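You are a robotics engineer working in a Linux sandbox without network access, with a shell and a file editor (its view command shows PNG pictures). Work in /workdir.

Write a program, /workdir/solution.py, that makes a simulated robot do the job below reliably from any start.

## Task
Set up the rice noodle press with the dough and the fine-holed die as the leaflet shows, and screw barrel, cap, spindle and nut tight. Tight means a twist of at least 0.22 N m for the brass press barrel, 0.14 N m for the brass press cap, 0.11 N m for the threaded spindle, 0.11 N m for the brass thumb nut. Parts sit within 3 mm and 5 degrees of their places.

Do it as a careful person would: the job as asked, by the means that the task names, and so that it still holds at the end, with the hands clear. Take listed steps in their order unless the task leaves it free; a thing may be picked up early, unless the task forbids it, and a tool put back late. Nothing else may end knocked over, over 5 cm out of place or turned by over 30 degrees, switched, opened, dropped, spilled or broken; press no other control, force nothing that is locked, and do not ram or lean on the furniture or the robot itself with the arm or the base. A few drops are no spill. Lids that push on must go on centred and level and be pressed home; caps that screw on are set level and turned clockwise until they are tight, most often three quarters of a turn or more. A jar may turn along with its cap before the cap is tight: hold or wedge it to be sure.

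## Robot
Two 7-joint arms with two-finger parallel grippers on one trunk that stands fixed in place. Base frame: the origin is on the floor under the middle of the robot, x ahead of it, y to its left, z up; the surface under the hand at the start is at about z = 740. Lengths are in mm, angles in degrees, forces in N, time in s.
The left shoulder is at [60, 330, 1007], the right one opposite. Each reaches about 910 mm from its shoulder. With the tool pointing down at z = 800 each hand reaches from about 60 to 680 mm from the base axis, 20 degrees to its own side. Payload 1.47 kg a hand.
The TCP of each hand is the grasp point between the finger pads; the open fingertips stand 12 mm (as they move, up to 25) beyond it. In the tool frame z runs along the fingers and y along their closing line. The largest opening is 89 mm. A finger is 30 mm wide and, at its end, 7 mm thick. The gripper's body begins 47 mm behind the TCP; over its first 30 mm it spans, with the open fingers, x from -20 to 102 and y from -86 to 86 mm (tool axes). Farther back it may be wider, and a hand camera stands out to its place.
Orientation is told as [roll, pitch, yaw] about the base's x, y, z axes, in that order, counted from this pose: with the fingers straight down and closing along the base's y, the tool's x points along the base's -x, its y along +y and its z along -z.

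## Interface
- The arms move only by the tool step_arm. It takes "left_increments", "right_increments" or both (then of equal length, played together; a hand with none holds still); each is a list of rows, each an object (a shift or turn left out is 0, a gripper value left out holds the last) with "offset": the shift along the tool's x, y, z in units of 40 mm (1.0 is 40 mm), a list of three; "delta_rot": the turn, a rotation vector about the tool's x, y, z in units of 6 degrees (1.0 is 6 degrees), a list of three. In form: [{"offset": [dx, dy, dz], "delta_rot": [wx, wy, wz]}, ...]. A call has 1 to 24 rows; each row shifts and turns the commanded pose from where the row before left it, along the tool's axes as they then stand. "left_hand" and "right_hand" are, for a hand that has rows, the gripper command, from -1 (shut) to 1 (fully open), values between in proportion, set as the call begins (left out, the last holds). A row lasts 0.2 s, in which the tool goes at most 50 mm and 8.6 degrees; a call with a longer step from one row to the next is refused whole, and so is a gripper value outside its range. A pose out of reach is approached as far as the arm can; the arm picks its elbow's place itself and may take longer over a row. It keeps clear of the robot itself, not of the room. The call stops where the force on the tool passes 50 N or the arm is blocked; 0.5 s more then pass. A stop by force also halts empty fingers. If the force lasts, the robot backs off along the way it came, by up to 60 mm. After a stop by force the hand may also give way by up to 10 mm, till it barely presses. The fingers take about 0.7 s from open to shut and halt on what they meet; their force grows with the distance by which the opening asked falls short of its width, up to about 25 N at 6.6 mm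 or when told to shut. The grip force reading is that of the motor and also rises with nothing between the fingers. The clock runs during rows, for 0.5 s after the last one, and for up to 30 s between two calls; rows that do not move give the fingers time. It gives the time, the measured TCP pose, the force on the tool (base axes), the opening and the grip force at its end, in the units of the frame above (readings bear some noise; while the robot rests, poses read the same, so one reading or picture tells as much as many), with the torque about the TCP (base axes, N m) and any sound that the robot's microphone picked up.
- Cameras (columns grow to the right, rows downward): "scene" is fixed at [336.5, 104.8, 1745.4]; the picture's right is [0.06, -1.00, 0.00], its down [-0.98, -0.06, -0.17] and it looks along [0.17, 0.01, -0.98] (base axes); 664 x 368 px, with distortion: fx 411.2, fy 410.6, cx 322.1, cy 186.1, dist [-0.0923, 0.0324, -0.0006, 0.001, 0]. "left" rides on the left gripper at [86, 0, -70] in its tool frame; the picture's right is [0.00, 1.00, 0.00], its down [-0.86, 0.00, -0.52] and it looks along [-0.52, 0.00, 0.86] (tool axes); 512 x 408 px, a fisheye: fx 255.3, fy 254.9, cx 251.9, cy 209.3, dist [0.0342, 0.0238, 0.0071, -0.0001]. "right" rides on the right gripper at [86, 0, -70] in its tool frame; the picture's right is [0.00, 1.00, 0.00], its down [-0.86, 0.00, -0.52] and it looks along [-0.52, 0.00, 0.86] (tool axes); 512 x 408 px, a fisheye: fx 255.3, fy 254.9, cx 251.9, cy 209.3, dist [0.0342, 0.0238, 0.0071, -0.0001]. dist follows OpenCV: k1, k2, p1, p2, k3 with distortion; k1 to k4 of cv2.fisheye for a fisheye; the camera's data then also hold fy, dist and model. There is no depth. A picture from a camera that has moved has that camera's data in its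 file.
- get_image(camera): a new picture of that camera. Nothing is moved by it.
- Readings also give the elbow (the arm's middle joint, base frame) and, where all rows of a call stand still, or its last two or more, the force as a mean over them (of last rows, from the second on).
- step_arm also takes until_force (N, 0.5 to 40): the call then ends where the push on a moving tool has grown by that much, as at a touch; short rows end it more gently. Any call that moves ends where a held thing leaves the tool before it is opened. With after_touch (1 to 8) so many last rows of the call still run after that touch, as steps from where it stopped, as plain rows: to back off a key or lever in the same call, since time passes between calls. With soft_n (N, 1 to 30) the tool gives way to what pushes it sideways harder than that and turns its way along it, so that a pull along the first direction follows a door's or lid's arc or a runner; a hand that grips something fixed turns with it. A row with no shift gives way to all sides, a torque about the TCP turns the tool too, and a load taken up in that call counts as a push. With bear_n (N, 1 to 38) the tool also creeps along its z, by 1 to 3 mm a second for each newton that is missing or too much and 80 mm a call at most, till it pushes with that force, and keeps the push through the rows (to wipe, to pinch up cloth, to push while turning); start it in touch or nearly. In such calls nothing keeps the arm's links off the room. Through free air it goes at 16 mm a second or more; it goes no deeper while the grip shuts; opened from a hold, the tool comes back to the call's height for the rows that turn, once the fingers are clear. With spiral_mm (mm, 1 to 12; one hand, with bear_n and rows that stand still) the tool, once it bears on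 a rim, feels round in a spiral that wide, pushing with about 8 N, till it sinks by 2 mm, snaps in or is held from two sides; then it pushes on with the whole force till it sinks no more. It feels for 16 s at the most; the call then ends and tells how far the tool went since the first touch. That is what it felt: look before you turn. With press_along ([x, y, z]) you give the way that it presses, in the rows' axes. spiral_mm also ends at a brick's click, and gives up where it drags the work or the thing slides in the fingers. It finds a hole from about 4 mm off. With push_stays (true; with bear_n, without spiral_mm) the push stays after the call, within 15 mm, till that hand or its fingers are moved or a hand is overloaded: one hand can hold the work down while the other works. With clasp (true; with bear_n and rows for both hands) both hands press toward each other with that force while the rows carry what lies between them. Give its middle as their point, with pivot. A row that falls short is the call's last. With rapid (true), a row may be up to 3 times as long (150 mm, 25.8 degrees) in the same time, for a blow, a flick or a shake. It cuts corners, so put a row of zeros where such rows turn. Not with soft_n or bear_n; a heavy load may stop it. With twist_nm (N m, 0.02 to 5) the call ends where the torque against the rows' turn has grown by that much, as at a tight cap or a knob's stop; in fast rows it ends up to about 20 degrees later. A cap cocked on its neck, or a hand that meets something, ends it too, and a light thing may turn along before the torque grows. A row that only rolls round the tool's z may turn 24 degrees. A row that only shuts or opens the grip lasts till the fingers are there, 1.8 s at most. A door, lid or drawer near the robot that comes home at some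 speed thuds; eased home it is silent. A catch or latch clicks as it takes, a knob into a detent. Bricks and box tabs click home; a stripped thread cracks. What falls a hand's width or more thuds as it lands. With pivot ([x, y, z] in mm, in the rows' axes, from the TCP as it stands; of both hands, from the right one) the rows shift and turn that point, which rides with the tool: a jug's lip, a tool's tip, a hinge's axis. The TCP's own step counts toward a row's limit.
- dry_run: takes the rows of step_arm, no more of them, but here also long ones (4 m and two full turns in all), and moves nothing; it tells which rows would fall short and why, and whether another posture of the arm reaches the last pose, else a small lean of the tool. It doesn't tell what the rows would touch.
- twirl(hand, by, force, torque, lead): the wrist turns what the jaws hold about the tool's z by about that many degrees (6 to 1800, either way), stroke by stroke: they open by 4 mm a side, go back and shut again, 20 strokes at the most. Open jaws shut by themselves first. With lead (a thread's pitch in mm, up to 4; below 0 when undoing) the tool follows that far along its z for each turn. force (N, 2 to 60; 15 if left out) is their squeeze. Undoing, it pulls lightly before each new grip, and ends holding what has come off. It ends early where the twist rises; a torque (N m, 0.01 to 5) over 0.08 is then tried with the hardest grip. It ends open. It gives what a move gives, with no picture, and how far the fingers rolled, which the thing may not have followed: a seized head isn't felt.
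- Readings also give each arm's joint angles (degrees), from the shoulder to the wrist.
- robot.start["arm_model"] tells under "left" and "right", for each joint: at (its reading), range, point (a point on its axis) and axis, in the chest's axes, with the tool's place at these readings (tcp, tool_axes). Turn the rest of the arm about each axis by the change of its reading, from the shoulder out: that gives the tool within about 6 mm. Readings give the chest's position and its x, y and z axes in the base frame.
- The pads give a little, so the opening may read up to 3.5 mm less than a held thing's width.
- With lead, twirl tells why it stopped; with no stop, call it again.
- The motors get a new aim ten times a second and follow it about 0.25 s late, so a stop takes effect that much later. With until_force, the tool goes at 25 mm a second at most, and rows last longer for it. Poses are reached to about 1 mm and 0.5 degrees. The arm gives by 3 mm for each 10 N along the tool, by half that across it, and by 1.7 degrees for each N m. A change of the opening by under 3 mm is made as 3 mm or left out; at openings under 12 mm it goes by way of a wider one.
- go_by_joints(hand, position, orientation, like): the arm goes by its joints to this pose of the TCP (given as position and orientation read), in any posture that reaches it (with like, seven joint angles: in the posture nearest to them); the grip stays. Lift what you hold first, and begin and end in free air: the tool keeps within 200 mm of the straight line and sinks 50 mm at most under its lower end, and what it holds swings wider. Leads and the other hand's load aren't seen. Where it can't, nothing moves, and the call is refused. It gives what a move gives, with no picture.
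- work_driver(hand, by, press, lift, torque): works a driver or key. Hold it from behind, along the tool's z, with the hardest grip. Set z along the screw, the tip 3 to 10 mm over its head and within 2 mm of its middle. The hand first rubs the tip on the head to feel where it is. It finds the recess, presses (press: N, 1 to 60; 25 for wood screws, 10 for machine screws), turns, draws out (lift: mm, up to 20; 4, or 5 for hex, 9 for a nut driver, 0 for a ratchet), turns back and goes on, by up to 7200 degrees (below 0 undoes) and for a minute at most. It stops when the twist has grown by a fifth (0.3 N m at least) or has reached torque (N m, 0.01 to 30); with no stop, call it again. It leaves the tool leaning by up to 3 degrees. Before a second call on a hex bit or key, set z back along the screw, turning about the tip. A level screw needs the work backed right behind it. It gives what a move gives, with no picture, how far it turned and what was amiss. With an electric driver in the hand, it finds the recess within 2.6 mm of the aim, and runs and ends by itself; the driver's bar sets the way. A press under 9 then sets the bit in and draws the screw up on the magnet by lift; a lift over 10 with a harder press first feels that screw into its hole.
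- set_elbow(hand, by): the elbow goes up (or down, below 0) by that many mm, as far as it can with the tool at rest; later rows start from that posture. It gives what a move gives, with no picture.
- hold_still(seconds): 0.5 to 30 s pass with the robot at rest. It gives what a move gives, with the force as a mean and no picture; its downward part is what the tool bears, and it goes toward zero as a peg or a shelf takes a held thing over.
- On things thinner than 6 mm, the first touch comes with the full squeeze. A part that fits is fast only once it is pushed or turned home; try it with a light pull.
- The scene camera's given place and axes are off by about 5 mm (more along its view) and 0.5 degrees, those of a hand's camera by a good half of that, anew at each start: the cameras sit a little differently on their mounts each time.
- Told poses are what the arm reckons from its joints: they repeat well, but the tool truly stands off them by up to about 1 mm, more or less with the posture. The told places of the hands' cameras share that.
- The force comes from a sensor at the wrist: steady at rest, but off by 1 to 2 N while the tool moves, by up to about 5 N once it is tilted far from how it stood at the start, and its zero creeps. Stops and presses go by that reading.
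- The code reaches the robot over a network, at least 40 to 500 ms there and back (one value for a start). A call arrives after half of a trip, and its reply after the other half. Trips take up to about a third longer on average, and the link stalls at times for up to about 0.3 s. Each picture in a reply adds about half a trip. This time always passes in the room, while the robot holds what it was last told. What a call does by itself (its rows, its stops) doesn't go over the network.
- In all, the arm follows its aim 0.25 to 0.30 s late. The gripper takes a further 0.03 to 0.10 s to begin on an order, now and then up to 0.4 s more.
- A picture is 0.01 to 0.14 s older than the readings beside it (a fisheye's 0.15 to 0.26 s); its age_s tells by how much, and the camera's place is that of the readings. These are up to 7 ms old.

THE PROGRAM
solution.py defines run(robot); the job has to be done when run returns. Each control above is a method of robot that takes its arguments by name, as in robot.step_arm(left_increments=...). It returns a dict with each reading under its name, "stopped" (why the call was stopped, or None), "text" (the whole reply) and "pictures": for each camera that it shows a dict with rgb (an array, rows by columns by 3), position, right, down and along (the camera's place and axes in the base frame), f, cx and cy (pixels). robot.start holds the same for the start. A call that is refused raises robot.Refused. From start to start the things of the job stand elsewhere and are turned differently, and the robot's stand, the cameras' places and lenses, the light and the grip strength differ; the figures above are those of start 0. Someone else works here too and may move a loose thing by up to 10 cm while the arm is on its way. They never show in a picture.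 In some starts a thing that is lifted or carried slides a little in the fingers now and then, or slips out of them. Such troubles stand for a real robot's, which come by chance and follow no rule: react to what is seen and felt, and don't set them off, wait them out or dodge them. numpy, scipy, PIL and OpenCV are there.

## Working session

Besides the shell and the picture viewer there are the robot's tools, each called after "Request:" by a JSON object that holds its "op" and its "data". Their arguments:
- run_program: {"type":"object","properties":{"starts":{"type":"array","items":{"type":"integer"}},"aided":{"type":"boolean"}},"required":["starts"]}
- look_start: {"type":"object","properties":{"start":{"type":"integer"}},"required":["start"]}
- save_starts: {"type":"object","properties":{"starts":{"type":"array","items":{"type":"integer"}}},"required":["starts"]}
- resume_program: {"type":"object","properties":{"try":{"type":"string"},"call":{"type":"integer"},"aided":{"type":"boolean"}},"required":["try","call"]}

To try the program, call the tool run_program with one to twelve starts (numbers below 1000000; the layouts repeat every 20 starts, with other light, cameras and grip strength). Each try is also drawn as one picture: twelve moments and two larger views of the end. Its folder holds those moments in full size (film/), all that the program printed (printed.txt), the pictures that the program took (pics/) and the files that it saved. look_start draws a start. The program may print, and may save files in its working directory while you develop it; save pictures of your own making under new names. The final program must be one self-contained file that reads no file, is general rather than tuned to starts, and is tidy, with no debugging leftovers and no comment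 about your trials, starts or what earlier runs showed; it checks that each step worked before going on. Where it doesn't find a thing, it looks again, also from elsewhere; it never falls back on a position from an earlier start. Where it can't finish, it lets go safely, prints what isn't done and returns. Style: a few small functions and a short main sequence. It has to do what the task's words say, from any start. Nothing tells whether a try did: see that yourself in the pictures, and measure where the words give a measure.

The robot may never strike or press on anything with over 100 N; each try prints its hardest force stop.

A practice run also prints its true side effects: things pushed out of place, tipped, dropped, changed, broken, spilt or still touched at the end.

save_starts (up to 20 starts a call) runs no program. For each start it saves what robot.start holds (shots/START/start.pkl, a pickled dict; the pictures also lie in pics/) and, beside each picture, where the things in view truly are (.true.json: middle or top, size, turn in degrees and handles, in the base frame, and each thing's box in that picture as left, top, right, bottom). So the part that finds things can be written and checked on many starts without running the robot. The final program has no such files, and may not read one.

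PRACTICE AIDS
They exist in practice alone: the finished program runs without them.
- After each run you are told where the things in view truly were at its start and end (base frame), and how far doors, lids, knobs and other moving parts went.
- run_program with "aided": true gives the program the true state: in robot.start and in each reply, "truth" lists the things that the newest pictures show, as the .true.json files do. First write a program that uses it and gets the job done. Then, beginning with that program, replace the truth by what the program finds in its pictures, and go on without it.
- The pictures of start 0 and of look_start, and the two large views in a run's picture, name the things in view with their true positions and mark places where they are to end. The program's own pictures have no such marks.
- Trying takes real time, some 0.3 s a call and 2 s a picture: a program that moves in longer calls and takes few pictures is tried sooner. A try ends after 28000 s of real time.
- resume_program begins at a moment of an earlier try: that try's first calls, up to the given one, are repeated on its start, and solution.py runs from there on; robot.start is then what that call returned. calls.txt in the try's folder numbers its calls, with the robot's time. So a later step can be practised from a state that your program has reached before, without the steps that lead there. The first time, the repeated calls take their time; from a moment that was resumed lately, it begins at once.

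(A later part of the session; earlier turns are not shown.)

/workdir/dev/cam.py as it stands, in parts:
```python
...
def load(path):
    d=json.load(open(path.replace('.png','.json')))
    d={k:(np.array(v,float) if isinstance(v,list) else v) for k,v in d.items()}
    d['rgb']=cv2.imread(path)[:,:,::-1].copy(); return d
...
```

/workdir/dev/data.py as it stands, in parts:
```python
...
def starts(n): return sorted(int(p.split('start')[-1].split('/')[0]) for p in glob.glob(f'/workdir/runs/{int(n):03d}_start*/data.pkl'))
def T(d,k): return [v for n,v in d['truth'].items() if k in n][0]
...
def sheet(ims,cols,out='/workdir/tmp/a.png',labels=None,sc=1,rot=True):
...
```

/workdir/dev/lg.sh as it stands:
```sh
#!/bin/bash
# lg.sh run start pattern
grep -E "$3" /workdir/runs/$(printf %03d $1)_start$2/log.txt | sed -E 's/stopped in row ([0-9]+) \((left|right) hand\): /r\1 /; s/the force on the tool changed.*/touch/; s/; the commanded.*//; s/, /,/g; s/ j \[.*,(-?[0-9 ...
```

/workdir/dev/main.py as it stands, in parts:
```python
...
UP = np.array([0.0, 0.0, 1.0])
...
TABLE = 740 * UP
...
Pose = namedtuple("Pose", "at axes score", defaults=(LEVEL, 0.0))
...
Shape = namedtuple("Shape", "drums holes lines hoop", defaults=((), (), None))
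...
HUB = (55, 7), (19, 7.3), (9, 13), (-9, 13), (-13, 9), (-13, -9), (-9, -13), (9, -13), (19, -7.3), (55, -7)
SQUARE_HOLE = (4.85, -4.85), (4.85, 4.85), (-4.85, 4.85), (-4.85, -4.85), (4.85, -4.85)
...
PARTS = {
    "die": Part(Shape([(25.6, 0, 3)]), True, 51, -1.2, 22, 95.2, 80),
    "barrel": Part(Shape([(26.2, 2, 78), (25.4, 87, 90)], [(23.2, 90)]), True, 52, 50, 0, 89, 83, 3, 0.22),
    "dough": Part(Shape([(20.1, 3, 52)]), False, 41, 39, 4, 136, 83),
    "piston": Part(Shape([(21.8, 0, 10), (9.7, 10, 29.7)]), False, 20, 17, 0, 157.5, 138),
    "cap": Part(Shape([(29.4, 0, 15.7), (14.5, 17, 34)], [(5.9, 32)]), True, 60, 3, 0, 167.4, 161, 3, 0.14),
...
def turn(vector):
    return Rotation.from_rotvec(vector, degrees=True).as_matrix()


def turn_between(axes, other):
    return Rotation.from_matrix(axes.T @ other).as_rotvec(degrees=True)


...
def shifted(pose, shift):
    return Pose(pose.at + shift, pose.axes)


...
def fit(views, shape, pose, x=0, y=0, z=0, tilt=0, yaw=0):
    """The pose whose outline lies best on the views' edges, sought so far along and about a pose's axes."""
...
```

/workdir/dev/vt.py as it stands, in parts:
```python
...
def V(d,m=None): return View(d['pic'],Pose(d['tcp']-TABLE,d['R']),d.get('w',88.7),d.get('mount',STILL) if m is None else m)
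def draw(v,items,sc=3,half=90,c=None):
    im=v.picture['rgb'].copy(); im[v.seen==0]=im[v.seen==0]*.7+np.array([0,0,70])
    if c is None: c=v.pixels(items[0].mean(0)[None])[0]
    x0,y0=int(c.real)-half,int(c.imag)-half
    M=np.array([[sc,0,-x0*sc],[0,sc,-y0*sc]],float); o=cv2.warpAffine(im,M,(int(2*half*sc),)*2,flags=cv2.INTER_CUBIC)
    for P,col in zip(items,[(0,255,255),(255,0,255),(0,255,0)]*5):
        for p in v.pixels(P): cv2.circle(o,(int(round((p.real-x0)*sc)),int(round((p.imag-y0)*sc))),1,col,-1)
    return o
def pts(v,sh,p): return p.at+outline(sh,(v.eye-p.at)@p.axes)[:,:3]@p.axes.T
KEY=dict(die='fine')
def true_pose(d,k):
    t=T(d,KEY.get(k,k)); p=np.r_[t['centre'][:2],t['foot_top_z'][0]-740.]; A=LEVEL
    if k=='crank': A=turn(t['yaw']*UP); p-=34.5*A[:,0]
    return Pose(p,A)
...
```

```bash
cd /workdir; cat > tmp/s2.py <<'E'
import sys; sys.path.insert(0,'dev')
from vt import *
n=int(sys.argv[1])
for s in starts(n):
    D=load(s,n)
    for i,(a,b) in enumerate(zip(D,D[1:])):
        for k,x in b['truth'].items():
            if k in a['truth']:
                y=a['truth'][k]; dl=np.subtract(x['centre'],y['centre'])
                if norm(dl[:2])>12 and abs(dl[2])<3 and (x['foot_top_z'][0]<775): print(s,i,a['tag'],'->',b['tag'],k,y['centre'],dl,x['yaw']-y['yaw'],'tcp',a['tcp'],b['tcp'])
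E
python3 tmp/s2.py 12; python3 tmp/s2.py 11; dev/lg.sh 12 10 '^[0-9]+ ([0-9.]+|LOOK [0-9]+) crank:(line_up>look|set_in|slip|pick>grip)' 230 | head -70
```

```text
4 15 :survey>calibrate -> :survey>look_round teal cup lid [349.0, 422.0, 746.0] [ 0. 86.  0.] 0.0 tcp [506.   39.4 865.3] [ 600.4 -149.3  991.3]
4 17 :survey>look_round -> die:pick>hover teal cup lid [349.0, 508.0, 746.0] [  0. -86.   0.] 0.0 tcp [ 430.3 -150.6  990.2] [333.5  62.4 802.1]
4 24 barrel:line_up>look_past -> barrel:pick>hover three-legged press stand [511.0, 39.0, 787.0] [ 96. 173.   0.] 157.0 tcp [506.2  39.4 923.5] [632.7 239.4 882.8]
4 28 barrel:pick>hover>find_part>fresh_views>look_round -> barrel:pick>hover>find_part>fresh_views>look_round teal cup lid [349.0, 422.0, 746.0] [ 0. 86.  0.] 0.0 tcp [430.7 150.1 989.4] [ 599.8 -149.   989.5]
4 30 barrel:pick>hover>find_part>fresh_views>look_round -> barrel:pick>hover>find_part>fresh_views>look_round teal cup lid [349.0, 508.0, 746.0] [  0. -86.   0.] 0.0 tcp [ 429.3 -150.4  990.3] [600.4 151.8 990.4]
4 32 barrel:pick>hover>find_part>fresh_views>look_round -> barrel:pick>hover>find_part>fresh_views>look_round teal cup lid [349.0, 422.0, 746.0] [ 0. 86.  0.] 0.0 tcp [430.  149.4 989.7] [ 598.9 -148.8  989.6]
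4 34 barrel:pick>hover>find_part>fresh_views>look_round -> barrel:pick>hover>find_part>fresh_views>look_round teal cup lid [349.0, 508.0, 746.0] [  0. -86.   0.] 0.0 tcp [ 430.8 -149.1  989.7] [600.1 149.3 989.6]
4 36 barrel:pick>hover>find_part>fresh_views>look_round -> barrel:pick>hover>find_part>fresh_views>look_round teal cup lid [349.0, 422.0, 746.0] [ 0. 86.  0.] 0.0 tcp [430.5 150.9 990.4] [ 599.7 -150.8  991. ]
4 42 barrel:pick>hover>find_part>fresh_views>look_round -> barrel:pick>hover>find_part>fresh_views>look_round teal cup lid [349.0, 508.0, 746.0] [  0. -86.   0.] 0.0 tcp [ 430.3 -150.   990.7] [599.8 150.5 986.7]
4 44 barrel:pick>hover>find_part>fresh_views>look_round -> barrel:pick>hover>find_part>fresh_views>look_round teal cup lid [349.0, 422.0, 746.0] [ 0. 86.  0.] 0.0 tcp [429.8 150.5 989.3] [ 599.9 -149.8  988. ]
4 46 barrel:pick>hover>find_part>fresh_views>look_round -> barrel:pick>hover>find_part>fresh_views>look_round teal cup lid [349.0, 508.0, 746.0] [  0. -86.   0.] 0.0 tcp [ 430.2 -150.7  990.7] [599.6 149.8 989.6]
4 48 barrel:pick>hover>find_part>fresh_views>look_round -> barrel:pick>hover>find_part>fresh_views>look_round teal cup lid [349.0, 422.0, 746.0] [ 0. 86.  0.] 0.0 tcp [429.9 150.4 989.2] [ 601.2 -152.2  991.4]
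10 19 nut:make_handy>pick -> die:pick>hover brass thumb nut [751.0, -52.0, 747.0] [-228.  109.    0.] 30.0 tcp [746.4 -51.1 770.2] [423.7  43.5 802.4]
10 40 piston:check_seated -> cap:pick>hover teal cup lid [449.0, 372.0, 746.0] [ 0. 86.  0.] 0.0 tcp [626.5 -15.5 958.1] [ 605.8 -153.2  809.8]
10 47 spindle:line_up>look_past -> spindle:check_seated teal cup lid [449.0, 458.0, 746.0] [  0. -86.   0.] 0.0 tcp [ 626.3  -17.1 1032.6] [ 626.3  -17.3 1050.5]
10 62 crank:check_seated -> nut:pick>hover brass thumb nut [523.0, 57.0, 747.0] [  4. -57.   0.] -1.0 tcp [ 612.9  -24.2 1084.8] [522.7  55.6 794.6]
16 15 :survey>calibrate -> :survey>look_round teal cup lid [349.0, 422.0, 746.0] [ 0. 86.  0.] 0.0 tcp [495.5  21.3 864.9] [ 598.8 -150.4  989.4]
16 19 nut:make_handy>pick -> die:pick>hover brass thumb nut [627.0, 36.0, 747.0] [ -57. -148.    0.] 15.0 tcp [628.2  34.2 770.4] [340.5  68.2 803.3]
16 19 nut:make_handy>pick -> die:pick>hover teal cup lid [349.0, 508.0, 746.0] [  0. -86.   0.] 0.0 tcp [628.2  34.2 770.4] [340.5  68.2 803.3]
16 43 spindle:check_seated -> crank:pick>hover teal cup lid [349.0, 422.0, 746.0] [ 0. 86.  0.] 0.0 tcp [ 496.    19.8 1050.1] [ 406.  -159.5  790. ]
16 45 crank:pick -> crank:line_up>look_past teal cup lid [349.0, 508.0, 746.0] [  0. -86.   0.] 0.0 tcp [ 406.5 -159.5  766.1] [ 496.    20.  1048.6]
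16 46 crank:line_up>look_past -> crank:look_round teal cup lid [349.0, 422.0, 746.0] [ 0. 86.  0.] 0.0 tcp [ 496.    20.  1048.6] [ 600.5 -150.4 1049.5]
16 50 crank:pick -> crank:line_up>look_past teal cup lid [349.0, 508.0, 746.0] [  0. -86.   0.] 0.0 tcp [ 407.8 -160.2  766.8] [ 496.7   17.  1048.7]
16 51 crank:line_up>look_past -> crank:look_round teal cup lid [349.0, 422.0, 746.0] [ 0. 86.  0.] 0.0 tcp [ 496.7   17.  1048.7] [ 599.5 -150.9 1050.2]
16 55 crank:pick -> crank:line_up>look_past teal cup lid [349.0, 508.0, 746.0] [  0. -86.   0.] 0.0 tcp [ 407.  -161.4  766.2] [ 497.1   17.5 1049.7]
16 56 crank:line_up>look_past -> crank:look_round teal cup lid [349.0, 422.0, 746.0] [ 0. 86.  0.] 0.0 tcp [ 497.1   17.5 1049.7] [ 600.8 -150.5 1050.7]
16 60 crank:pick -> crank:line_up>look_past teal cup lid [349.0, 508.0, 746.0] [  0. -86.   0.] 0.0 tcp [ 407.5 -161.8  766.4] [ 496.4   17.2 1049.6]
16 61 crank:line_up>look_past -> crank:look_round teal cup lid [349.0, 422.0, 746.0] [ 0. 86.  0.] 0.0 tcp [ 496.4   17.2 1049.6] [ 600.5 -149.9 1050.1]
16 65 crank:pick -> crank:line_up>look_past teal cup lid [349.0, 508.0, 746.0] [  0. -86.   0.] 0.0 tcp [ 408.  -161.3  766.5] [ 495.9   16.6 1049.1]
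16 66 crank:line_up>look_past -> crank:look_round teal cup lid [349.0, 422.0, 746.0] [ 0. 86.  0.] 0.0 tcp [ 495.9   16.6 1049.1] [ 600.3 -150.  1050.8]
1 25 after dough -> hover piston steel piston [665.0, -63.0, 755.0] [-36. -93.   0.] -2.0 tcp [525.8  15.9 960.4] [665.2 -62.4 819.7]
1 27 gripped piston -> lifted piston teal cup lid [349.0, 422.0, 746.0] [ 0. 86.  0.] 0.0 tcp [ 629.4 -155.7  782.1] [ 628.9 -156.8  965.3]
1 28 lifted piston -> above piston teal cup lid [349.0, 508.0, 746.0] [  0. -86.   0.] 0.0 tcp [ 628.9 -156.8  965.3] [525.1  15.8 965.3]
1 36 after cap -> hover spindle teal cup lid [349.0, 422.0, 746.0] [ 0. 86.  0.] 0.0 tcp [526.1  15.4 970.2] [339.4 -45.9 895. ]
2 27 gripped piston -> lifted piston teal cup lid [349.0, 422.0, 746.0] [ 0. 86.  0.] 0.0 tcp [ 640.7 -131.1  781.5] [ 640.4 -130.7  965.7]
2 30 after piston -> hover cap teal cup lid [349.0, 508.0, 746.0] [  0. -86.   0.] 0.0 tcp [583.   23.1 950.2] [ 528.5 -134.5  824.3]
2 36 after cap -> hover spindle teal cup lid [349.0, 422.0, 746.0] [ 0. 86.  0.] 0.0 tcp [584.3  22.7 970.5] [355.2 -99.9 894.3]
3 27 gripped piston -> lifted piston teal cup lid [399.0, 508.0, 746.0] [  0. -86.   0.] 0.0 tcp [ 634.2 -100.3  782. ] [ 634.2 -100.1  965.8]
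3 36 after cap -> hover spindle teal cup lid [399.0, 422.0, 746.0] [ 0. 86.  0.] 0.0 tcp [533.3  37.1 970.7] [391.4 -87.4 894.3]
3 52 after crank -> hover nut teal cup lid [399.0, 508.0, 746.0] [  0. -86.   0.] 0.0 tcp [ 533.6   36.2 1037.9] [470.2 210.3 805. ]
5 19 done barrel -> after barrel teal cup lid [349.0, 322.0, 746.0] [ 0. 86.  0.] 0.0 tcp [565.6 -64.  893.3] [565.1 -62.3 945.6]
5 25 after dough -> hover piston teal cup lid [349.0, 408.0, 746.0] [  0. -86.   0.] 0.0 tcp [565.1 -64.  960.6] [ 625.1 -216.3  820.1]
5 28 lifted piston -> above piston teal cup lid [349.0, 322.0, 746.0] [ 0. 86.  0.] 0.0 tcp [ 625.9 -216.9  964.5] [565.5 -63.9 964.6]
5 30 after piston -> hover cap teal cup lid [349.0, 408.0, 746.0] [  0. -86.   0.] 0.0 tcp [565.2 -63.7 950.1] [ 543.6 -233.6  824.7]
5 33 lifted cap -> above cap teal cup lid [349.0, 322.0, 746.0] [ 0. 86.  0.] 0.0 tcp [ 543.8 -233.   951.3] [564.4 -63.2 949.5]
5 38 gripped spindle -> lifted spindle teal cup lid [349.0, 408.0, 746.0] [  0. -86.   0.] 0.0 tcp [ 348.9 -144.1  827.1] [ 349.3 -143.5 1025.9]
5 40 above spindle -> done spindle teal cup lid [349.0, 322.0, 746.0] [ 0. 86.  0.] 0.0 tcp [ 565.5  -63.7 1025. ] [564.9 -63.1 988.5]
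5 41 done spindle -> square teal cup lid [349.0, 408.0, 746.0] [  0. -86.   0.] 0.0 tcp [564.9 -63.1 988.5] [ 564.7  -62.6 1005.3]
7 30 after piston -> hover cap teal cup lid [349.0, 422.0, 746.0] [ 0. 86.  0.] 0.0 tcp [568.8  18.1 949.8] [ 501.8 -120.7  824.2]
7 52 after crank -> hover nut teal cup lid [349.0, 508.0, 746.0] [  0. -86.   0.] 0.0 tcp [ 567.9   17.6 1037.7] [374.3 192.9 805.1]
8 25 after dough -> hover piston steel piston [642.0, -116.0, 755.0] [21. 61.  0.] 1.0 tcp [550.5  29.9 960. ] [ 642.6 -115.   820.8]
8 27 gripped piston -> lifted piston teal cup lid [349.0, 422.0, 746.0] [ 0. 86.  0.] 0.0 tcp [662.9 -54.5 781.5] [664.3 -55.  966.3]
8 30 after piston -> hover cap teal cup lid [349.0, 508.0, 746.0] [  0. -86.   0.] 0.0 tcp [550.9  29.7 949.6] [ 535.1 -117.   824.1]
8 36 after cap -> hover spindle teal cup lid [349.0, 422.0, 746.0] [ 0. 86.  0.] 0.0 tcp [549.2  30.4 968.9] [348.3 -90.3 894.7]
13 19 done barrel -> after barrel teal cup lid [349.0, 322.0, 746.0] [ 0. 86.  0.] 0.0 tcp [540.5 -80.9 894.5] [539.4 -81.1 946.3]
13 27 gripped piston -> lifted piston teal cup lid [349.0, 408.0, 746.0] [  0. -86.   0.] 0.0 tcp [ 611.8 -232.9  782.7] [ 611.7 -233.4  965. ]
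13 28 lifted piston -> above piston teal cup lid [349.0, 322.0, 746.0] [ 0. 86.  0.] 0.0 tcp [ 611.7 -233.4  965. ] [539.9 -81.1 965.7]
13 30 after piston -> hover cap teal cup lid [349.0, 408.0, 746.0] [  0. -86.   0.] 0.0 tcp [540.1 -81.2 950.3] [ 511.7 -226.1  824.2]
13 33 lifted cap -> above cap teal cup lid [349.0, 322.0, 746.0] [ 0. 86.  0.] 0.0 tcp [ 511.8 -226.1  951.1] [539.7 -81.  949.3]
13 38 gripped spindle -> lifted spindle teal cup lid [349.0, 408.0, 746.0] [  0. -86.   0.] 0.0 tcp [ 339.2 -139.8  827.1] [ 339.3 -140.2 1024.5]
13 40 above spindle -> done spindle teal cup lid [349.0, 322.0, 746.0] [ 0. 86.  0.] 0.0 tcp [ 540.1  -81.  1022.7] [540.3 -81.1 988.1]
13 44 square -> after spindle teal cup lid [349.0, 408.0, 746.0] [  0. -86.   0.] 0.0 tcp [ 541.4  -81.4 1004.2] [ 539.8  -81.8 1036. ]
13 45 after spindle -> hover crank teal cup lid [349.0, 322.0, 746.0] [ 0. 86.  0.] 0.0 tcp [ 539.8  -81.8 1036. ] [407.4 -59.8 840.4]
13 47 gripped crank -> lifted crank teal cup lid [349.0, 408.0, 746.0] [  0. -86.   0.] 0.0 tcp [404.  -93.6 766. ] [ 404.8  -93.9 1037.6]
15 14 after fine -> hover barrel teal cup lid [399.0, 372.0, 746.0] [ 0. 86.  0.] 0.0 tcp [601.1 -24.3 874.8] [613.8 151.5 878.7]
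15 23 lifted dough -> above dough teal cup lid [399.0, 458.0, 746.0] [  0. -86.   0.] 0.0 tcp [491.7 138.2 990.4] [601.4 -23.9 989.4]
15 25 after dough -> hover piston teal cup lid [399.0, 372.0, 746.0] [ 0. 86.  0.] 0.0 tcp [601.5 -24.4 959.9] [ 686.  -178.4  820.2]
15 28 lifted piston -> above piston teal cup lid [399.0, 458.0, 746.0] [  0. -86.   0.] 0.0 tcp [ 685.7 -177.   964.5] [601.8 -23.8 965.6]
15 38 gripped spindle -> lifted spindle teal cup lid [399.0, 372.0, 746.0] [ 0. 86.  0.] 0.0 tcp [ 365.  -181.   826.7] [ 366.  -181.2 1024.4]
15 40 above spindle -> done spindle teal cup lid [399.0, 458.0, 746.0] [  0. -86.   0.] 0.0 tcp [ 601.4  -24.3 1024.6] [601.8 -24.  992. ]
15 44 square -> after spindle teal cup lid [399.0, 372.0, 746.0] [ 0. 86.  0.] 0.0 tcp [ 601.9  -25.3 1004.5] [ 600.9  -24.  1035.6]
15 46 hover crank -> gripped crank teal cup lid [399.0, 458.0, 746.0] [  0. -86.   0.] 0.0 tcp [ 467.3 -129.   839.7] [477.1 -95.  766.5]
15 47 gripped crank -> lifted crank teal cup lid [399.0, 372.0, 746.0] [ 0. 86.  0.] 0.0 tcp [477.1 -95.  766.5] [ 477.3  -93.8 1039.1]
392 633.5 crank:pick>grip r [487.6,-273.6,766.1] [0.1,0.0,58.1] F [-0.7,0.7,0.6] T [-0.08,-0.08,0.01] w 24.0 28.2 j7 126
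397 646.9 crank:line_up>look_past>look r [625.5,-17.4,1050.1] [0.2,-0.3,-4.8] F [-0.6,0.5,-0.5] T [-0.07,-0.04,0.0] w 24.0 27.8 j7 -143
398 LOOK 51 crank:line_up>look_past ring [626.5 -16.8] -93.0 known [626. -17. 0.] TRUE [663.0,-20.0,1043.0] bottom 271.0 tilt 8 yaw -5.0 rel [-37.5 0.5 7.3]
405 656.9 crank:set_in>lower>move r [626.5,-17.4,1020.8] [-0.1,0.1,2.5] F [1.0,1.5,0.3] T [-0.04,-0.05,0.01] w 24.0 27.4 j7 -149 !! r8 touch
406 662.5 crank:slip_on_square r [627.0,-17.4,1020.7] [0.0,-0.3,-34.0] F [2.5,-0.5,3.7] T [-0.1,-0.14,0.0] w 24.0 28.0 j7 -114
407 668.1 crank:slip_on_square r [626.4,-17.2,1019.6] [0.0,-0.2,-69.8] F [-1.8,-2.2,2.9] T [-0.11,0.0,-0.02] w 24.0 27.7 j7 -80
408 670.9 crank:slip_on_square r [626.8,-16.5,1013.7] [-0.1,-0.3,-83.1] F [-0.3,-0.2,0.0] T [-0.05,-0.07,0.01] w 24.0 27.9 j7 -67 !! r11 the torque grew by the amount asked
409 671.9 crank:slip_on_square>twist_up>roll r [626.8,-16.5,1013.7] [-0.1,-0.5,-84.3] F [-0.3,0.0,-1.9] T [-0.13,-0.09,0.18] w 24.0 27.4 j7 -66
410 672.9 crank:slip_on_square>roll r [626.8,-16.8,1014.9] [-0.1,-0.5,-77.2] F [-1.4,0.0,-0.3] T [-0.15,-0.08,-0.19] w 24.0 28.0 j7 -73
411 674.2 crank:slip_on_square>lower>move r [626.7,-16.8,1014.9] [-0.1,-0.5,-77.0] F [-0.6,0.6,0.5] T [-0.12,-0.1,-0.17] w 24.0 27.7 j7 -73 !! r3 touch
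412 677.2 crank:slip_on_square>move r [626.8,-17.3,1023.8] [0.1,0.1,2.7] F [-0.5,0.5,-0.5] T [-0.06,-0.03,-0.01] w 24.0 27.7 j7 -149
413 678.2 crank:slip_on_square>settle>move r [626.7,-17.7,1022.8] [0.0,0.2,2.6] F [-0.7,0.6,-0.8] T [-0.08,-0.06,0.0] w 24.0 28.1 j7 -149
414 679.4 crank:slip_on_square>settle r [626.7,-17.7,1022.9] [0.0,0.2,2.6] F [-0.7,0.6,-0.9] T [-0.08,-0.06,-0.01] w 24.0 27.7 j7 -149
415 680.6 crank:slip_on_square>settle r [625.4,-17.2,1022.5] [0.0,0.2,2.6] F [-0.6,0.8,-0.9] T [-0.11,-0.04,0.0] w 24.0 27.7 j7 -149
416 681.8 crank:slip_on_square>settle r [626.4,-17.3,1022.9] [-0.2,-0.2,2.6] F [-0.4,0.9,-0.9] T [-0.13,-0.02,0.0] w 24.0 28.2 j7 -149
417 683.4 crank:slip_on_square>lower>move r [627.2,-16.9,1021.2] [0.0,-0.5,2.6] F [0.7,1.5,-0.1] T [-0.07,-0.08,0.0] w 24.0 28.1 j7 -149 !! r4 touch
418 689.0 crank:slip_on_square r [627.0,-17.3,1020.9] [-0.4,-0.6,-33.6] F [0.8,-0.7,2.4] T [-0.1,-0.11,-0.01] w 24.0 27.8 j7 -114
419 694.2 crank:slip_on_square r [626.1,-17.0,1014.1] [0.2,0.2,-63.0] F [-1.3,1.6,0.5] T [-0.04,-0.11,0.05] w 24.0 27.8 j7 -86 !! r21 the torque grew by the amount asked
420 695.2 crank:slip_on_square>twist_up>roll r [626.0,-17.0,1014.0] [0.2,0.2,-64.4] F [-1.0,1.1,0.2] T [-0.06,-0.11,0.07] w 24.0 27.3 j7 -85
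421 696.2 crank:slip_on_square>twist_up>roll r [626.0,-17.0,1014.0] [0.2,0.2,-65.7] F [-0.8,0.7,0.1] T [-0.08,-0.1,0.08] w 24.0 27.3 j7 -83
422 697.2 crank:slip_on_square>twist_up>roll r [626.0,-16.9,1014.0] [0.2,0.2,-67.2] F [-0.7,0.4,-0.2] T [-0.07,-0.11,0.09] w 24.0 28.2 j7 -82
423 698.2 crank:slip_on_square>twist_up>roll r [626.0,-16.9,1014.0] [0.3,0.1,-68.9] F [-0.8,0.4,0.1] T [-0.1,-0.13,0.1] w 24.0 27.7 j7 -80
424 699.3 crank:slip_on_square>twist_up>roll r [626.0,-16.9,1014.0] [0.3,0.1,-70.3] F [-0.8,0.1,0.1] T [-0.06,-0.14,0.11] w 24.0 27.8 j7 -79
425 700.3 crank:slip_on_square>twist_up>roll r [626.0,-16.9,1014.0] [0.3,0.0,-71.7] F [-0.8,0.6,-0.1] T [-0.13,-0.14,0.12] w 24.0 28.4 j7 -78
426 701.3 crank:slip_on_square>twist_up>roll r [626.1,-16.9,1014.0] [0.0,0.2,-73.5] F [-0.5,0.8,-0.3] T [-0.14,-0.1,0.14] w 24.0 28.0 j7 -76
427 702.3 crank:slip_on_square>twist_up>roll r [626.1,-16.9,1014.1] [0.0,0.1,-74.7] F [-0.7,0.6,0.0] T [-0.09,-0.13,0.14] w 24.0 28.0 j7 -75
428 703.3 crank:slip_on_square>twist_up>roll r [626.1,-16.8,1014.1] [0.0,0.0,-76.3] F [-0.7,0.9,0.1] T [-0.12,-0.12,0.15] w 24.0 27.9 j7 -73
429 704.4 crank:slip_on_square>twist_up>roll r [626.0,-16.8,1014.1] [0.1,-0.1,-77.9] F [-0.9,1.1,0.0] T [-0.16,-0.14,0.16] w 24.0 27.7 j7 -72
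430 705.3 crank:slip_on_square>twist_up>roll r [626.1,-17.0,1014.1] [0.0,0.3,-79.5] F [0.0,1.2,-0.6] T [-0.16,-0.18,0.19] w 24.0 26.9 j7 -70
431 706.4 crank:slip_on_square>roll r [626.1,-16.9,1013.9] [0.0,0.2,-71.7] F [-0.6,0.7,0.4] T [-0.15,-0.1,-0.16] w 24.0 27.9 j7 -78
432 707.9 crank:slip_on_square>lower>move r [626.1,-16.9,1013.9] [0.0,0.3,-71.7] F [-0.5,0.7,0.5] T [-0.12,-0.12,-0.13] w 24.0 28.1 j7 -78 !! r3 touch
433 710.8 crank:slip_on_square>move r [627.8,-17.9,1024.5] [0.1,-0.6,3.0] F [-0.7,0.6,-0.8] T [-0.08,-0.05,0.0] w 24.0 27.9 j7 -149
434 711.8 crank:slip_on_square>settle>move r [626.8,-16.2,1022.8] [0.0,-0.5,2.4] F [-0.8,0.5,-0.9] T [-0.07,-0.07,0.01] w 24.0 28.1 j7 -148
435 713.0 crank:slip_on_square>settle r [626.9,-16.2,1022.8] [0.0,-0.5,2.4] F [-0.7,0.5,-0.9] T [-0.06,-0.06,0.0] w 24.0 27.8 j7 -148
436 714.3 crank:slip_on_square>settle r [626.5,-17.4,1023.2] [-0.2,-0.8,2.9] F [-0.9,0.6,-0.9] T [-0.09,-0.08,0.0] w 24.0 27.5 j7 -149
437 715.5 crank:slip_on_square>settle r [627.6,-16.8,1023.1] [0.0,-0.3,2.4] F [-1.4,0.4,-1.0] T [-0.08,-0.05,0.0] w 24.0 27.7 j7 -148
438 716.6 crank:slip_on_square>settle r [627.5,-17.0,1023.3] [-0.2,-0.6,2.9] F [-0.9,0.6,-1.1] T [-0.08,-0.06,0.0] w 24.0 27.7 j7 -149
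439 718.1 crank:slip_on_square>lower>move r [627.0,-16.5,1021.3] [-0.2,-0.7,2.9] F [-0.9,0.7,0.2] T [-0.08,-0.08,0.0] w 24.0 27.4 j7 -149 !! r4 touch
440 723.7 crank:slip_on_square r [626.7,-16.4,1015.3] [0.1,-0.4,-33.1] F [-1.6,0.3,-1.4] T [-0.03,-0.06,0.0] w 24.0 27.5 j7 -114
441 730.1 crank:slip_on_square r [626.6,-16.8,1013.4] [0.6,-0.4,-65.4] F [-1.3,1.4,1.0] T [-0.03,-0.07,0.0] w 24.0 27.7 j7 -83 !! r23 the torque grew by the amount asked
442 731.2 crank:slip_on_square>twist_up>roll r [626.6,-16.7,1013.4] [0.6,-0.4,-66.9] F [-0.8,0.8,0.1] T [-0.07,-0.11,0.09] w 24.0 27.9 j7 -81
443 732.2 crank:slip_on_square>twist_up>roll r [626.6,-16.7,1013.4] [0.6,-0.5,-68.4] F [-0.9,0.9,0.0] T [-0.11,-0.13,0.1] w 24.0 28.1 j7 -80
444 733.1 crank:slip_on_square>twist_up>roll r [626.6,-16.7,1013.4] [0.7,-0.5,-69.8] F [-0.8,0.6,-0.2] T [-0.08,-0.11,0.1] w 24.0 27.9 j7 -79
445 734.1 crank:slip_on_square>twist_up>roll r [626.6,-16.7,1013.4] [0.7,-0.6,-71.2] F [-1.0,0.8,-0.3] T [-0.12,-0.14,0.11] w 24.0 28.4 j7 -77
446 735.1 crank:slip_on_square>twist_up>roll r [626.5,-16.6,1013.4] [0.7,-0.7,-72.6] F [-0.9,0.7,-0.1] T [-0.12,-0.13,0.13] w 24.0 27.5 j7 -76
447 736.1 crank:slip_on_square>twist_up>roll r [626.5,-16.8,1013.4] [0.9,-0.4,-74.5] F [-0.6,0.8,0.2] T [-0.16,-0.11,0.15] w 24.0 28.0 j7 -74
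448 737.2 crank:slip_on_square>twist_up>roll r [626.6,-16.8,1013.4] [0.6,-0.3,-75.9] F [-0.6,0.5,-0.4] T [-0.13,-0.12,0.16] w 24.0 27.9 j7 -73
449 738.2 crank:slip_on_square>twist_up>roll r [626.6,-16.8,1013.4] [0.6,-0.4,-77.5] F [-0.6,0.5,-0.2] T [-0.16,-0.15,0.16] w 24.0 27.8 j7 -71
450 739.2 crank:slip_on_square>twist_up>roll r [626.6,-16.7,1013.4] [0.7,-0.5,-78.7] F [-0.6,0.7,-0.2] T [-0.19,-0.16,0.17] w 24.0 27.9 j7 -70
451 740.3 crank:slip_on_square>twist_up>roll r [626.5,-16.8,1013.4] [1.0,-0.3,-80.4] F [-0.6,0.4,0.5] T [-0.18,-0.14,0.19] w 24.0 27.9 j7 -68
452 741.5 crank:slip_on_square>roll r [626.4,-16.9,1013.4] [0.8,-0.2,-73.2] F [-1.0,1.3,-0.1] T [-0.12,-0.11,-0.16] w 24.0 27.8 j7 -75
453 742.8 crank:slip_on_square>lower>move r [626.4,-16.8,1013.4] [0.7,-0.4,-72.8] F [-0.9,1.1,0.3] T [-0.14,-0.13,-0.15] w 24.0 27.7 j7 -76 !! r2 touch
454 745.9 crank:slip_on_square>move r [627.4,-16.3,1024.0] [-0.1,-0.7,3.3] F [-0.8,0.7,-0.9] T [-0.1,-0.07,-0.01] w 24.0 27.9 j7 -149
455 746.9 crank:slip_on_square>settle>move r [627.3,-16.5,1023.8] [-0.1,-0.6,2.7] F [-0.5,0.8,-1.0] T [-0.12,-0.03,0.0] w 24.0 27.9 j7 -148
456 748.5 crank:slip_on_square>lower>move r [627.3,-16.7,1021.4] [-0.1,-0.7,2.7] F [-0.5,0.1,0.1] T [-0.09,-0.06,0.0] w 24.0 27.9 j7 -148 !! r4 touch
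457 754.1 crank:slip_on_square r [626.3,-16.1,1017.9] [-0.1,-1.0,-33.0] F [-1.4,-2.6,0.4] T [-0.12,-0.05,-0.01] w 24.0 28.2 j7 -114
458 760.3 crank:slip_on_square r [626.7,-16.6,1013.4] [0.3,-0.6,-64.0] F [-0.8,0.4,0.9] T [-0.09,-0.12,0.06] w 24.0 27.5 j7 -84 !! r22 the torque grew by the amount asked
459 761.3 crank:slip_on_square>twist_up>roll r [626.7,-16.6,1013.5] [0.3,-0.6,-65.4] F [-0.7,0.4,0.2] T [-0.09,-0.12,0.07] w 24.0 28.3 j7 -82
460 762.3 crank:slip_on_square>twist_up>roll r [626.7,-16.6,1013.5] [0.3,-0.6,-66.8] F [-0.5,0.4,0.2] T [-0.08,-0.09,0.09] w 24.0 28.0 j7 -81
461 763.3 crank:slip_on_square>twist_up>roll r [626.7,-16.6,1013.4] [0.3,-0.7,-68.3] F [-0.8,0.4,0.0] T [-0.06,-0.12,0.1] w 24.0 28.0 j7 -80
462 764.3 crank:slip_on_square>twist_up>roll r [626.7,-16.6,1013.4] [0.4,-0.8,-70.0] F [-1.0,0.5,-0.3] T [-0.08,-0.14,0.11] w 24.0 27.4 j7 -78
463 765.3 crank:slip_on_square>twist_up>roll r [626.7,-16.6,1013.4] [0.4,-0.8,-71.3] F [-0.8,0.6,-0.4] T [-0.09,-0.12,0.11] w 24.0 27.5 j7 -77
464 766.3 crank:slip_on_square>twist_up>roll r [626.8,-16.8,1013.4] [0.3,-0.4,-73.1] F [-0.6,0.4,0.1] T [-0.12,-0.14,0.14] w 24.0 27.5 j7 -75
465 767.3 crank:slip_on_square>twist_up>roll r [626.7,-16.8,1013.4] [0.4,-0.5,-74.4] F [-0.6,0.5,-0.2] T [-0.11,-0.15,0.14] w 24.0 28.3 j7 -74
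466 768.3 crank:slip_on_square>twist_up>roll r [626.7,-16.7,1013.4] [0.4,-0.7,-75.8] F [-0.8,0.6,-0.2] T [-0.13,-0.14,0.15] w 24.0 27.9 j7 -72
467 769.3 crank:slip_on_square>twist_up>roll r [626.7,-16.6,1013.5] [0.4,-0.8,-77.6] F [-0.7,0.5,0.0] T [-0.12,-0.15,0.16] w 24.0 27.4 j7 -71
468 770.4 crank:slip_on_square>twist_up>roll r [626.7,-16.8,1013.5] [0.4,-0.4,-79.0] F [-0.5,0.9,-0.5] T [-0.11,-0.18,0.19] w 24.0 27.7 j7 -70
469 771.5 crank:slip_on_square>roll r [626.7,-16.8,1013.4] [0.3,-0.5,-71.6] F [-0.9,0.9,-0.1] T [-0.11,-0.14,-0.16] w 24.0 27.9 j7 -77
470 772.8 crank:slip_on_square>lower>move r [626.6,-16.7,1013.4] [0.3,-0.6,-71.4] F [-0.8,0.9,0.1] T [-0.12,-0.16,-0.13] w 24.0 27.7 j7 -77 !! r2 touch
471 775.6 crank:slip_on_square>move r [627.7,-16.7,1024.4] [0.3,-0.6,3.1] F [-1.6,0.4,-0.9] T [-0.07,-0.06,0.0] w 24.0 27.5 j7 -148
```

```bash
cd /workdir; cat > tmp/s3.py <<'E'
import sys; sys.path.insert(0,'dev')
from vt import *
D=load(12,11)
for d in D[-7:]:
    x=T(d,'barrel'); print(d['tag'],d['tcp'],x['centre'],x['tilt'],x['foot_top_z'],d['R'][:,0])
sheet([d['pic']['rgb'] for d in D[-5:-2]],3)
E
python3 tmp/s3.py; sed -n 45,75p runs/011_start12/calls.txt | tr '\n' ';'; grep -n "def fetch" -A16 runs/011_start12/solution.py
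```

```text
lifted fine [345.8 101.  885.2] [579.0, 144.0, 785.0] 0 [740.0, 830.0] [-1.   -0.09  0.  ]
above fine [567.4  11.4 884.7] [579.0, 144.0, 785.0] 0 [740.0, 830.0] [-0.97 -0.26  0.  ]
after fine [567.6  10.5 874.9] [579.0, 144.0, 785.0] 0 [740.0, 830.0] [-0.97 -0.26 -0.01]
hover barrel [579.7 144.7 880.3] [579.0, 144.0, 785.0] 0 [740.0, 830.0] [0.09 1.   0.  ]
gripped barrel [579.3 143.3 812.4] [647.0, 88.0, 766.0] 90 [737.0, 795.0] [0.09 1.   0.  ]
lifted barrel [579.  144.3 930.1] [647.0, 88.0, 766.0] 90 [737.0, 795.0] [ 0.09  1.   -0.  ]
above barrel [567.7   9.  930.9] [647.0, 88.0, 766.0] 90 [737.0, 795.0] [-0.74  0.67 -0.  ]
45 45.4 s get_image;46 45.6 s get_image;47 48.7 s step_arm;48 49.9 s step_arm;49 51.1 s step_arm;50 51.2 s get_image;51 52.3 s step_arm;52 53.4 s step_arm;53 54.4 s step_arm;54 55.9 s step_arm;55 56.0 s get_image;56 56.9 s step_arm;57 58.1 s step_arm;58 58.2 s get_image;59 59.7 s step_arm;60 60.9 s step_arm;61 61.8 s step_arm;62 62.6 s step_arm;63 62.7 s get_image;144:    def fetch(k,w,ztip,zc,xy=None,yw=None,cmd=0):
145-        b.pic('scene'); t=b.T(k); p=np.r_[t['centre'][:2],ztip+tip(w)]
146-        h=hand(p,zc); use(h); c=np.r_[ring(b),0]
147-        away=np.degrees(np.arctan2(*(c-p)[1::-1]))
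148-        if k=='crank': away=t['yaw']
149-        u1=u(h)+away-yaw(b,h)-az(h,p)+az(h,b.pos(h)); u1=(u1+180)%360-180
150-        if k=='crank' and abs(u1)>150: u1-=180*np.sign(u1)
151-        u1=np.clip(u1,-150,150)
152-        go(h,pull(h,[p[0],p[1],max(b.pos(h)[2],890)]),u1,grip=89 if k=='spindle' else None)
153-        go(h,[p[0],p[1],t['foot_top_z'][1]+50],grip=w+22,still=2); shot('hover '+k,h); t=b.T(k); p[:2]=t['centre'][:2]
154-        y=yaw(b,h)
155-        if k=='crank':
156-            a=np.radians(t['yaw']); p[:2]-=34*np.array([np.cos(a),np.sin(a)]); y+=(t['yaw']-y+90)%180-90
157-        if np.hypot(*(p-b.pos(h))[:2])>5: go(h,[p[0],p[1],b.pos(h)[2]],turn=y-yaw(b,h))
158-        fine(b,h,p,[0,0,y],.6,2); b.grip(h,cmd); shot('gripped '+k,h); rel(h,k,'gripped')
159-        go(h,b.pos(h)+[0,0,40]); go(h,pull(h,[p[0],p[1],zc]),still=1); shot('lifted '+k,h); rel(h,k,'lifted')
160-        return h
```

View /workdir/tmp/a.png

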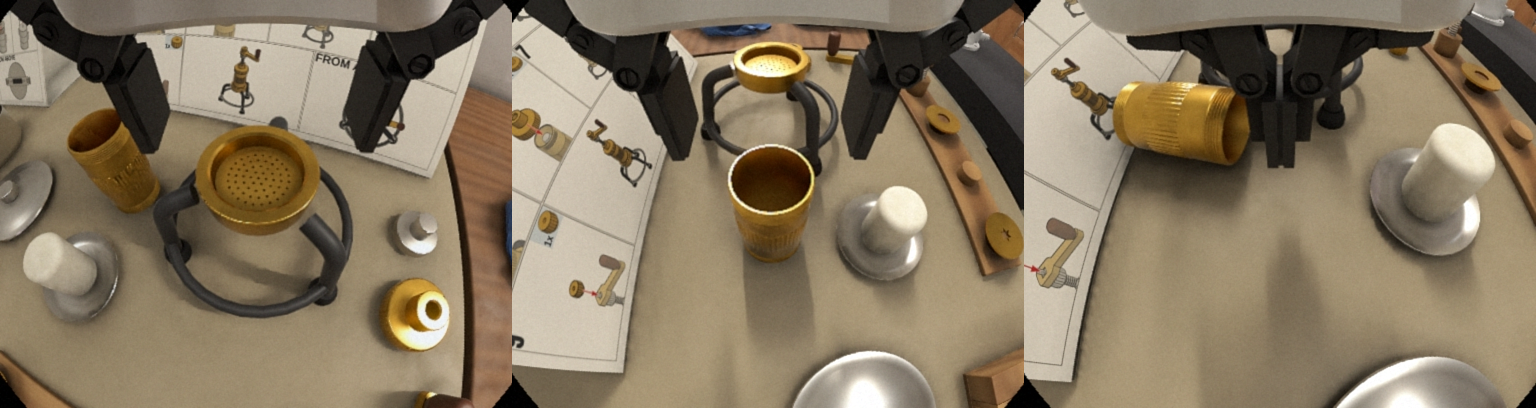

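```bash
cd /workdir; cat > tmp/s4.py <<'E'
import sys; sys.path.insert(0,'dev')
from vt import *
def circ(x,r,n=10): return [(x+r*np.cos(a),r*np.sin(a)) for a in np.linspace(0,2*np.pi,n+1)]
HUB2=(72,7),*HUB[1:-1],(72,-7)
sh=Shape([],lines=[(HUB2,10),(SQUARE_HOLE,10),(circ(72,9),50),(circ(72,9),12)])
ims=[]
for s,ii in((10,(50,51,56,61)),(16,(44,45,46,51))):
    D=load(s,12)
    for i in ii:
        d=D[i]; v=V(d); g=D[i-1] if 'look_past' in d['tag'] else d
        p=fit([V(g)],PARTS['crank'].shape,true_pose(g,'crank'),3,3,yaw=3)
        at=d['tcp']-TABLE+d['R']@(((p.at-g['tcp']+TABLE)@g['R'])*([1,0,1] if g is not d else 1)); ax=d['R']@g['R'].T@p.axes
        print(s,i,d['tag'],T(d,'crank')['tilt'],T(g,'crank')['size'] if 'size' in T(g,'crank') else T(g,'crank'))
        ims.append(draw(v,[pts(v,sh,Pose(at,ax))],1.2,200,256+204j))
sheet(ims,4)
E
python3 tmp/s4.py
```

```text
10 50 crank:pick 0 [93.0, 24.0, 50.0]
10 51 crank:line_up>look_past 8 [93.0, 24.0, 50.0]
10 56 crank:line_up>look_past 7 [93.0, 24.0, 50.0]
10 61 crank:line_up>look_past 0 [93.0, 24.0, 50.0]
16 44 crank:pick>hover 0 [93.0, 24.0, 50.0]
16 45 crank:pick 0 [93.0, 24.0, 50.0]
16 46 crank:line_up>look_past 0 [93.0, 24.0, 50.0]
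16 51 crank:line_up>look_past 0 [93.0, 24.0, 50.0]
```

View /workdir/tmp/a.png

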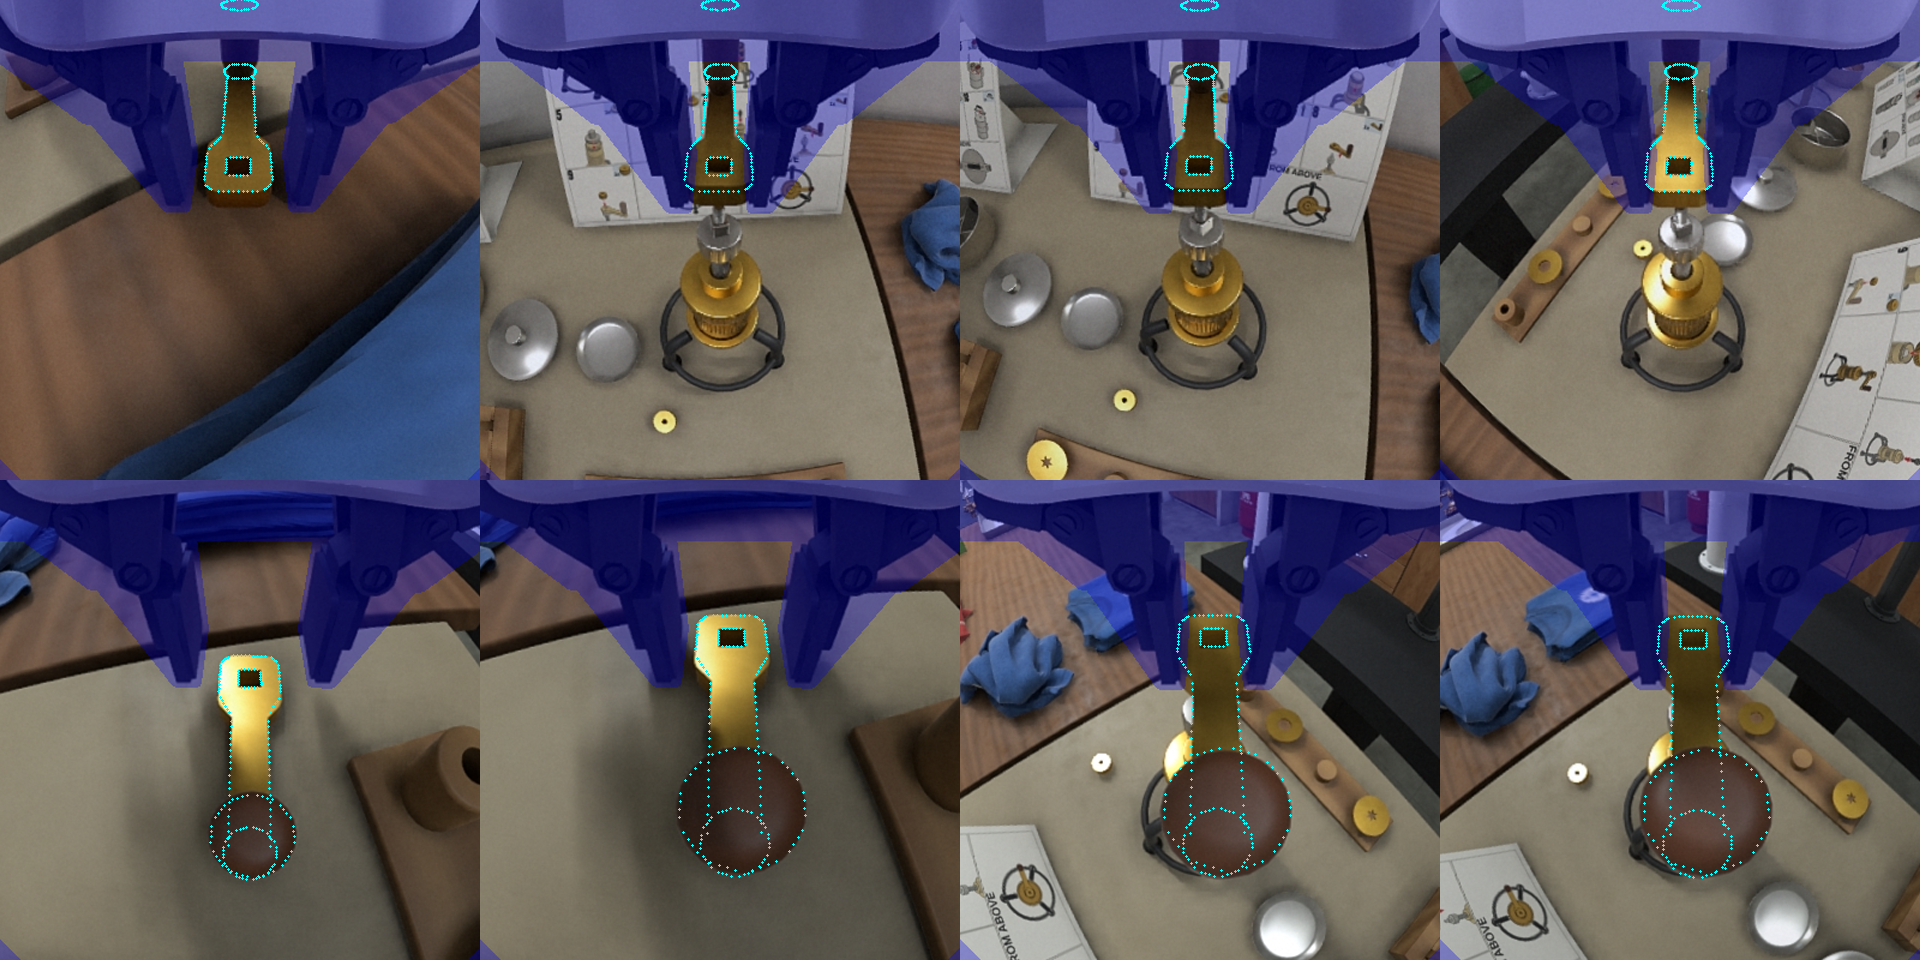

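```bash
cd /workdir; cat > tmp/s5.py <<'E'
import sys; sys.path.insert(0,'dev')
from vt import *
def circ(x,r,n=10,a0=0,a1=360): return [(x+r*np.cos(a),r*np.sin(a)) for a in np.radians(np.linspace(a0,a1,n+1))]
sh=Shape([],lines=[(HUB,10),(SQUARE_HOLE,10),(circ(72,9),50),(circ(72,9,5,110,250),10)])
ims=[]
for s in (4,10,16):
    D=load(s,12)
    for i,d in enumerate(D):
        if 'look_past' not in d['tag'] or not D[i-1]['tag'].endswith('pick'): continue
        k=d['tag'].split(':')[0]; v=V(d); g=D[i-1]; shape=sh if k=='crank' else PARTS[k].shape
        p=fit([V(g)],PARTS[k].shape,Pose(*g['loose'][k]),3,3)
        at=d['tcp']-TABLE+d['R']@(((p.at-g['tcp']+TABLE)@g['R'])*([1,0,1])); ax=d['R']@g['R'].T@p.axes
        p0=Pose(at,ax)
        q=fit([v],shape,shifted(p0,-6*UP),z=8) if k!='crank' else fit([v],shape,Pose(at-2*UP,ax@turn([0,6,0])),x=2,z=4,tilt=10)
        tr=[(np.array(T(e,KEY.get(k,k))['centre'])-e['tcp'])@e['R'] for e in (g,d)]
        print(s,i,k,'true',tr[1]-tr[0],T(d,KEY.get(k,k))['tilt'],'fit',(q.at-at)@d['R'],turn_between(ax,q.axes),round(q.score,2),round(fit([v],shape,p0).score,2))
        if k=='crank' and s==10: ims.append(draw(v,[pts(v,sh,q)],4,70,252+300j))
sheet(ims,4)
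E
python3 tmp/s5.py
```

```text
4 20 die true [-0.89  0.11  0.4 ] 0 fit [-0.    0.02  0.2 ] [0. 0. 0.] 0.5 0.51
4 24 barrel true [-0.75  0.27  7.9 ] 1 fit [ 0.02 -0.02  8.2 ] [0. 0. 0.] 0.52 0.22
10 22 die true [ 0.92 -0.37 -0.6 ] 1 fit [0.03 0.01 1.7 ] [0. 0. 0.] 0.37 0.25
10 26 barrel true [-0.46  0.67 10.29] 0 fit [ 0.  -0.  10.3] [0. 0. 0.] 0.54 0.23
10 31 barrel true [ 1.82 -0.25  0.1 ] 0 fit [-0.01 -0.02  0.7 ] [0. 0. 0.] 0.44 0.37
10 35 dough true [-0.15 -0.59  0.4 ] 1 fit [-0.    0.02  0.7 ] [0. 0. 0.] 0.27 0.23
10 39 piston true [0.69 0.96 0.2 ] 0 fit [ 0.02  0.01 -0.1 ] [0. 0. 0.] 0.44 0.44
10 43 cap true [ 0.23 -0.27  0.  ] 0 fit [0.  0.  0.4] [0. 0. 0.] 0.52 0.49
10 47 spindle true [ 0.03  0.15 -0.8 ] 0 fit [ 0.03  0.01 -1.3 ] [0. 0. 0.] 0.38 0.37
10 51 crank true [-3.74  0.33  6.3 ] 8 fit [-0.68 -0.01  1.32] [ 0.    8.25 -0.  ] 0.59 0.29
10 56 crank true [-2.31 -0.26  5.32] 7 fit [-0.44 -0.01  1.7 ] [-0.    5.88 -0.  ] 0.63 0.45
10 61 crank true [-0.03 -0.08  0.06] 0 fit [-2.48 -0.    1.23] [ 0.   -4.62  0.  ] 0.64 0.6
10 70 nut true [-0.14  0.09 -0.3 ] 0 fit [ 0.01 -0.02  1.3 ] [0. 0. 0.] 0.39 0.23
16 22 die true [1.11 1.16 0.51] 1 fit [0.03 0.04 1.9 ] [0. 0. 0.] 0.49 0.18
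16 26 barrel true [-0.13  0.83  0.1 ] 0 fit [ 0.02 -0.03 -0.3 ] [0. 0. 0.] 0.49 0.48
16 30 dough true [-0.76  0.12  0.  ] 0 fit [-0.04 -0.    0.2 ] [0. 0. 0.] 0.25 0.25
16 34 piston true [0.8  0.18 0.1 ] 0 fit [-0.02  0.01  1.2 ] [0. 0. 0.] 0.47 0.32
16 38 cap true [ 0.57  2.35 -1.31] 1 fit [-0.02 -0.01 -0.7 ] [0. 0. 0.] 0.48 0.43
16 42 spindle true [-1.02  0.75 -0.1 ] 0 fit [-0.01  0.08 -0.3 ] [0. 0. 0.] 0.28 0.29
16 46 crank true [ 0.31 -1.56  0.26] 0 fit [ 1.11  0.01 -0.18] [ 0.   -0.37  0.  ] 0.44 0.33
16 51 crank true [-0.71 -0.56 -1.98] 0 fit [ 0.82  0.02 -1.88] [ 0.   -0.37  0.  ] 0.43 0.24
16 56 crank true [-1.05 -1.38  0.38] 1 fit [-1.79 -0.01  1.44] [0.  0.5 0. ] 0.38 0.32
16 61 crank true [-1.19 -0.59 -0.8 ] 0 fit [-0.9  -0.01  0.45] [ 0.   -0.25  0.  ] 0.42 0.28
16 66 crank true [ 0.53 -1.14 -0.22] 0 fit [ 0.01 -0.01  0.21] [ 0.   -0.12  0.  ] 0.43 0.43
```

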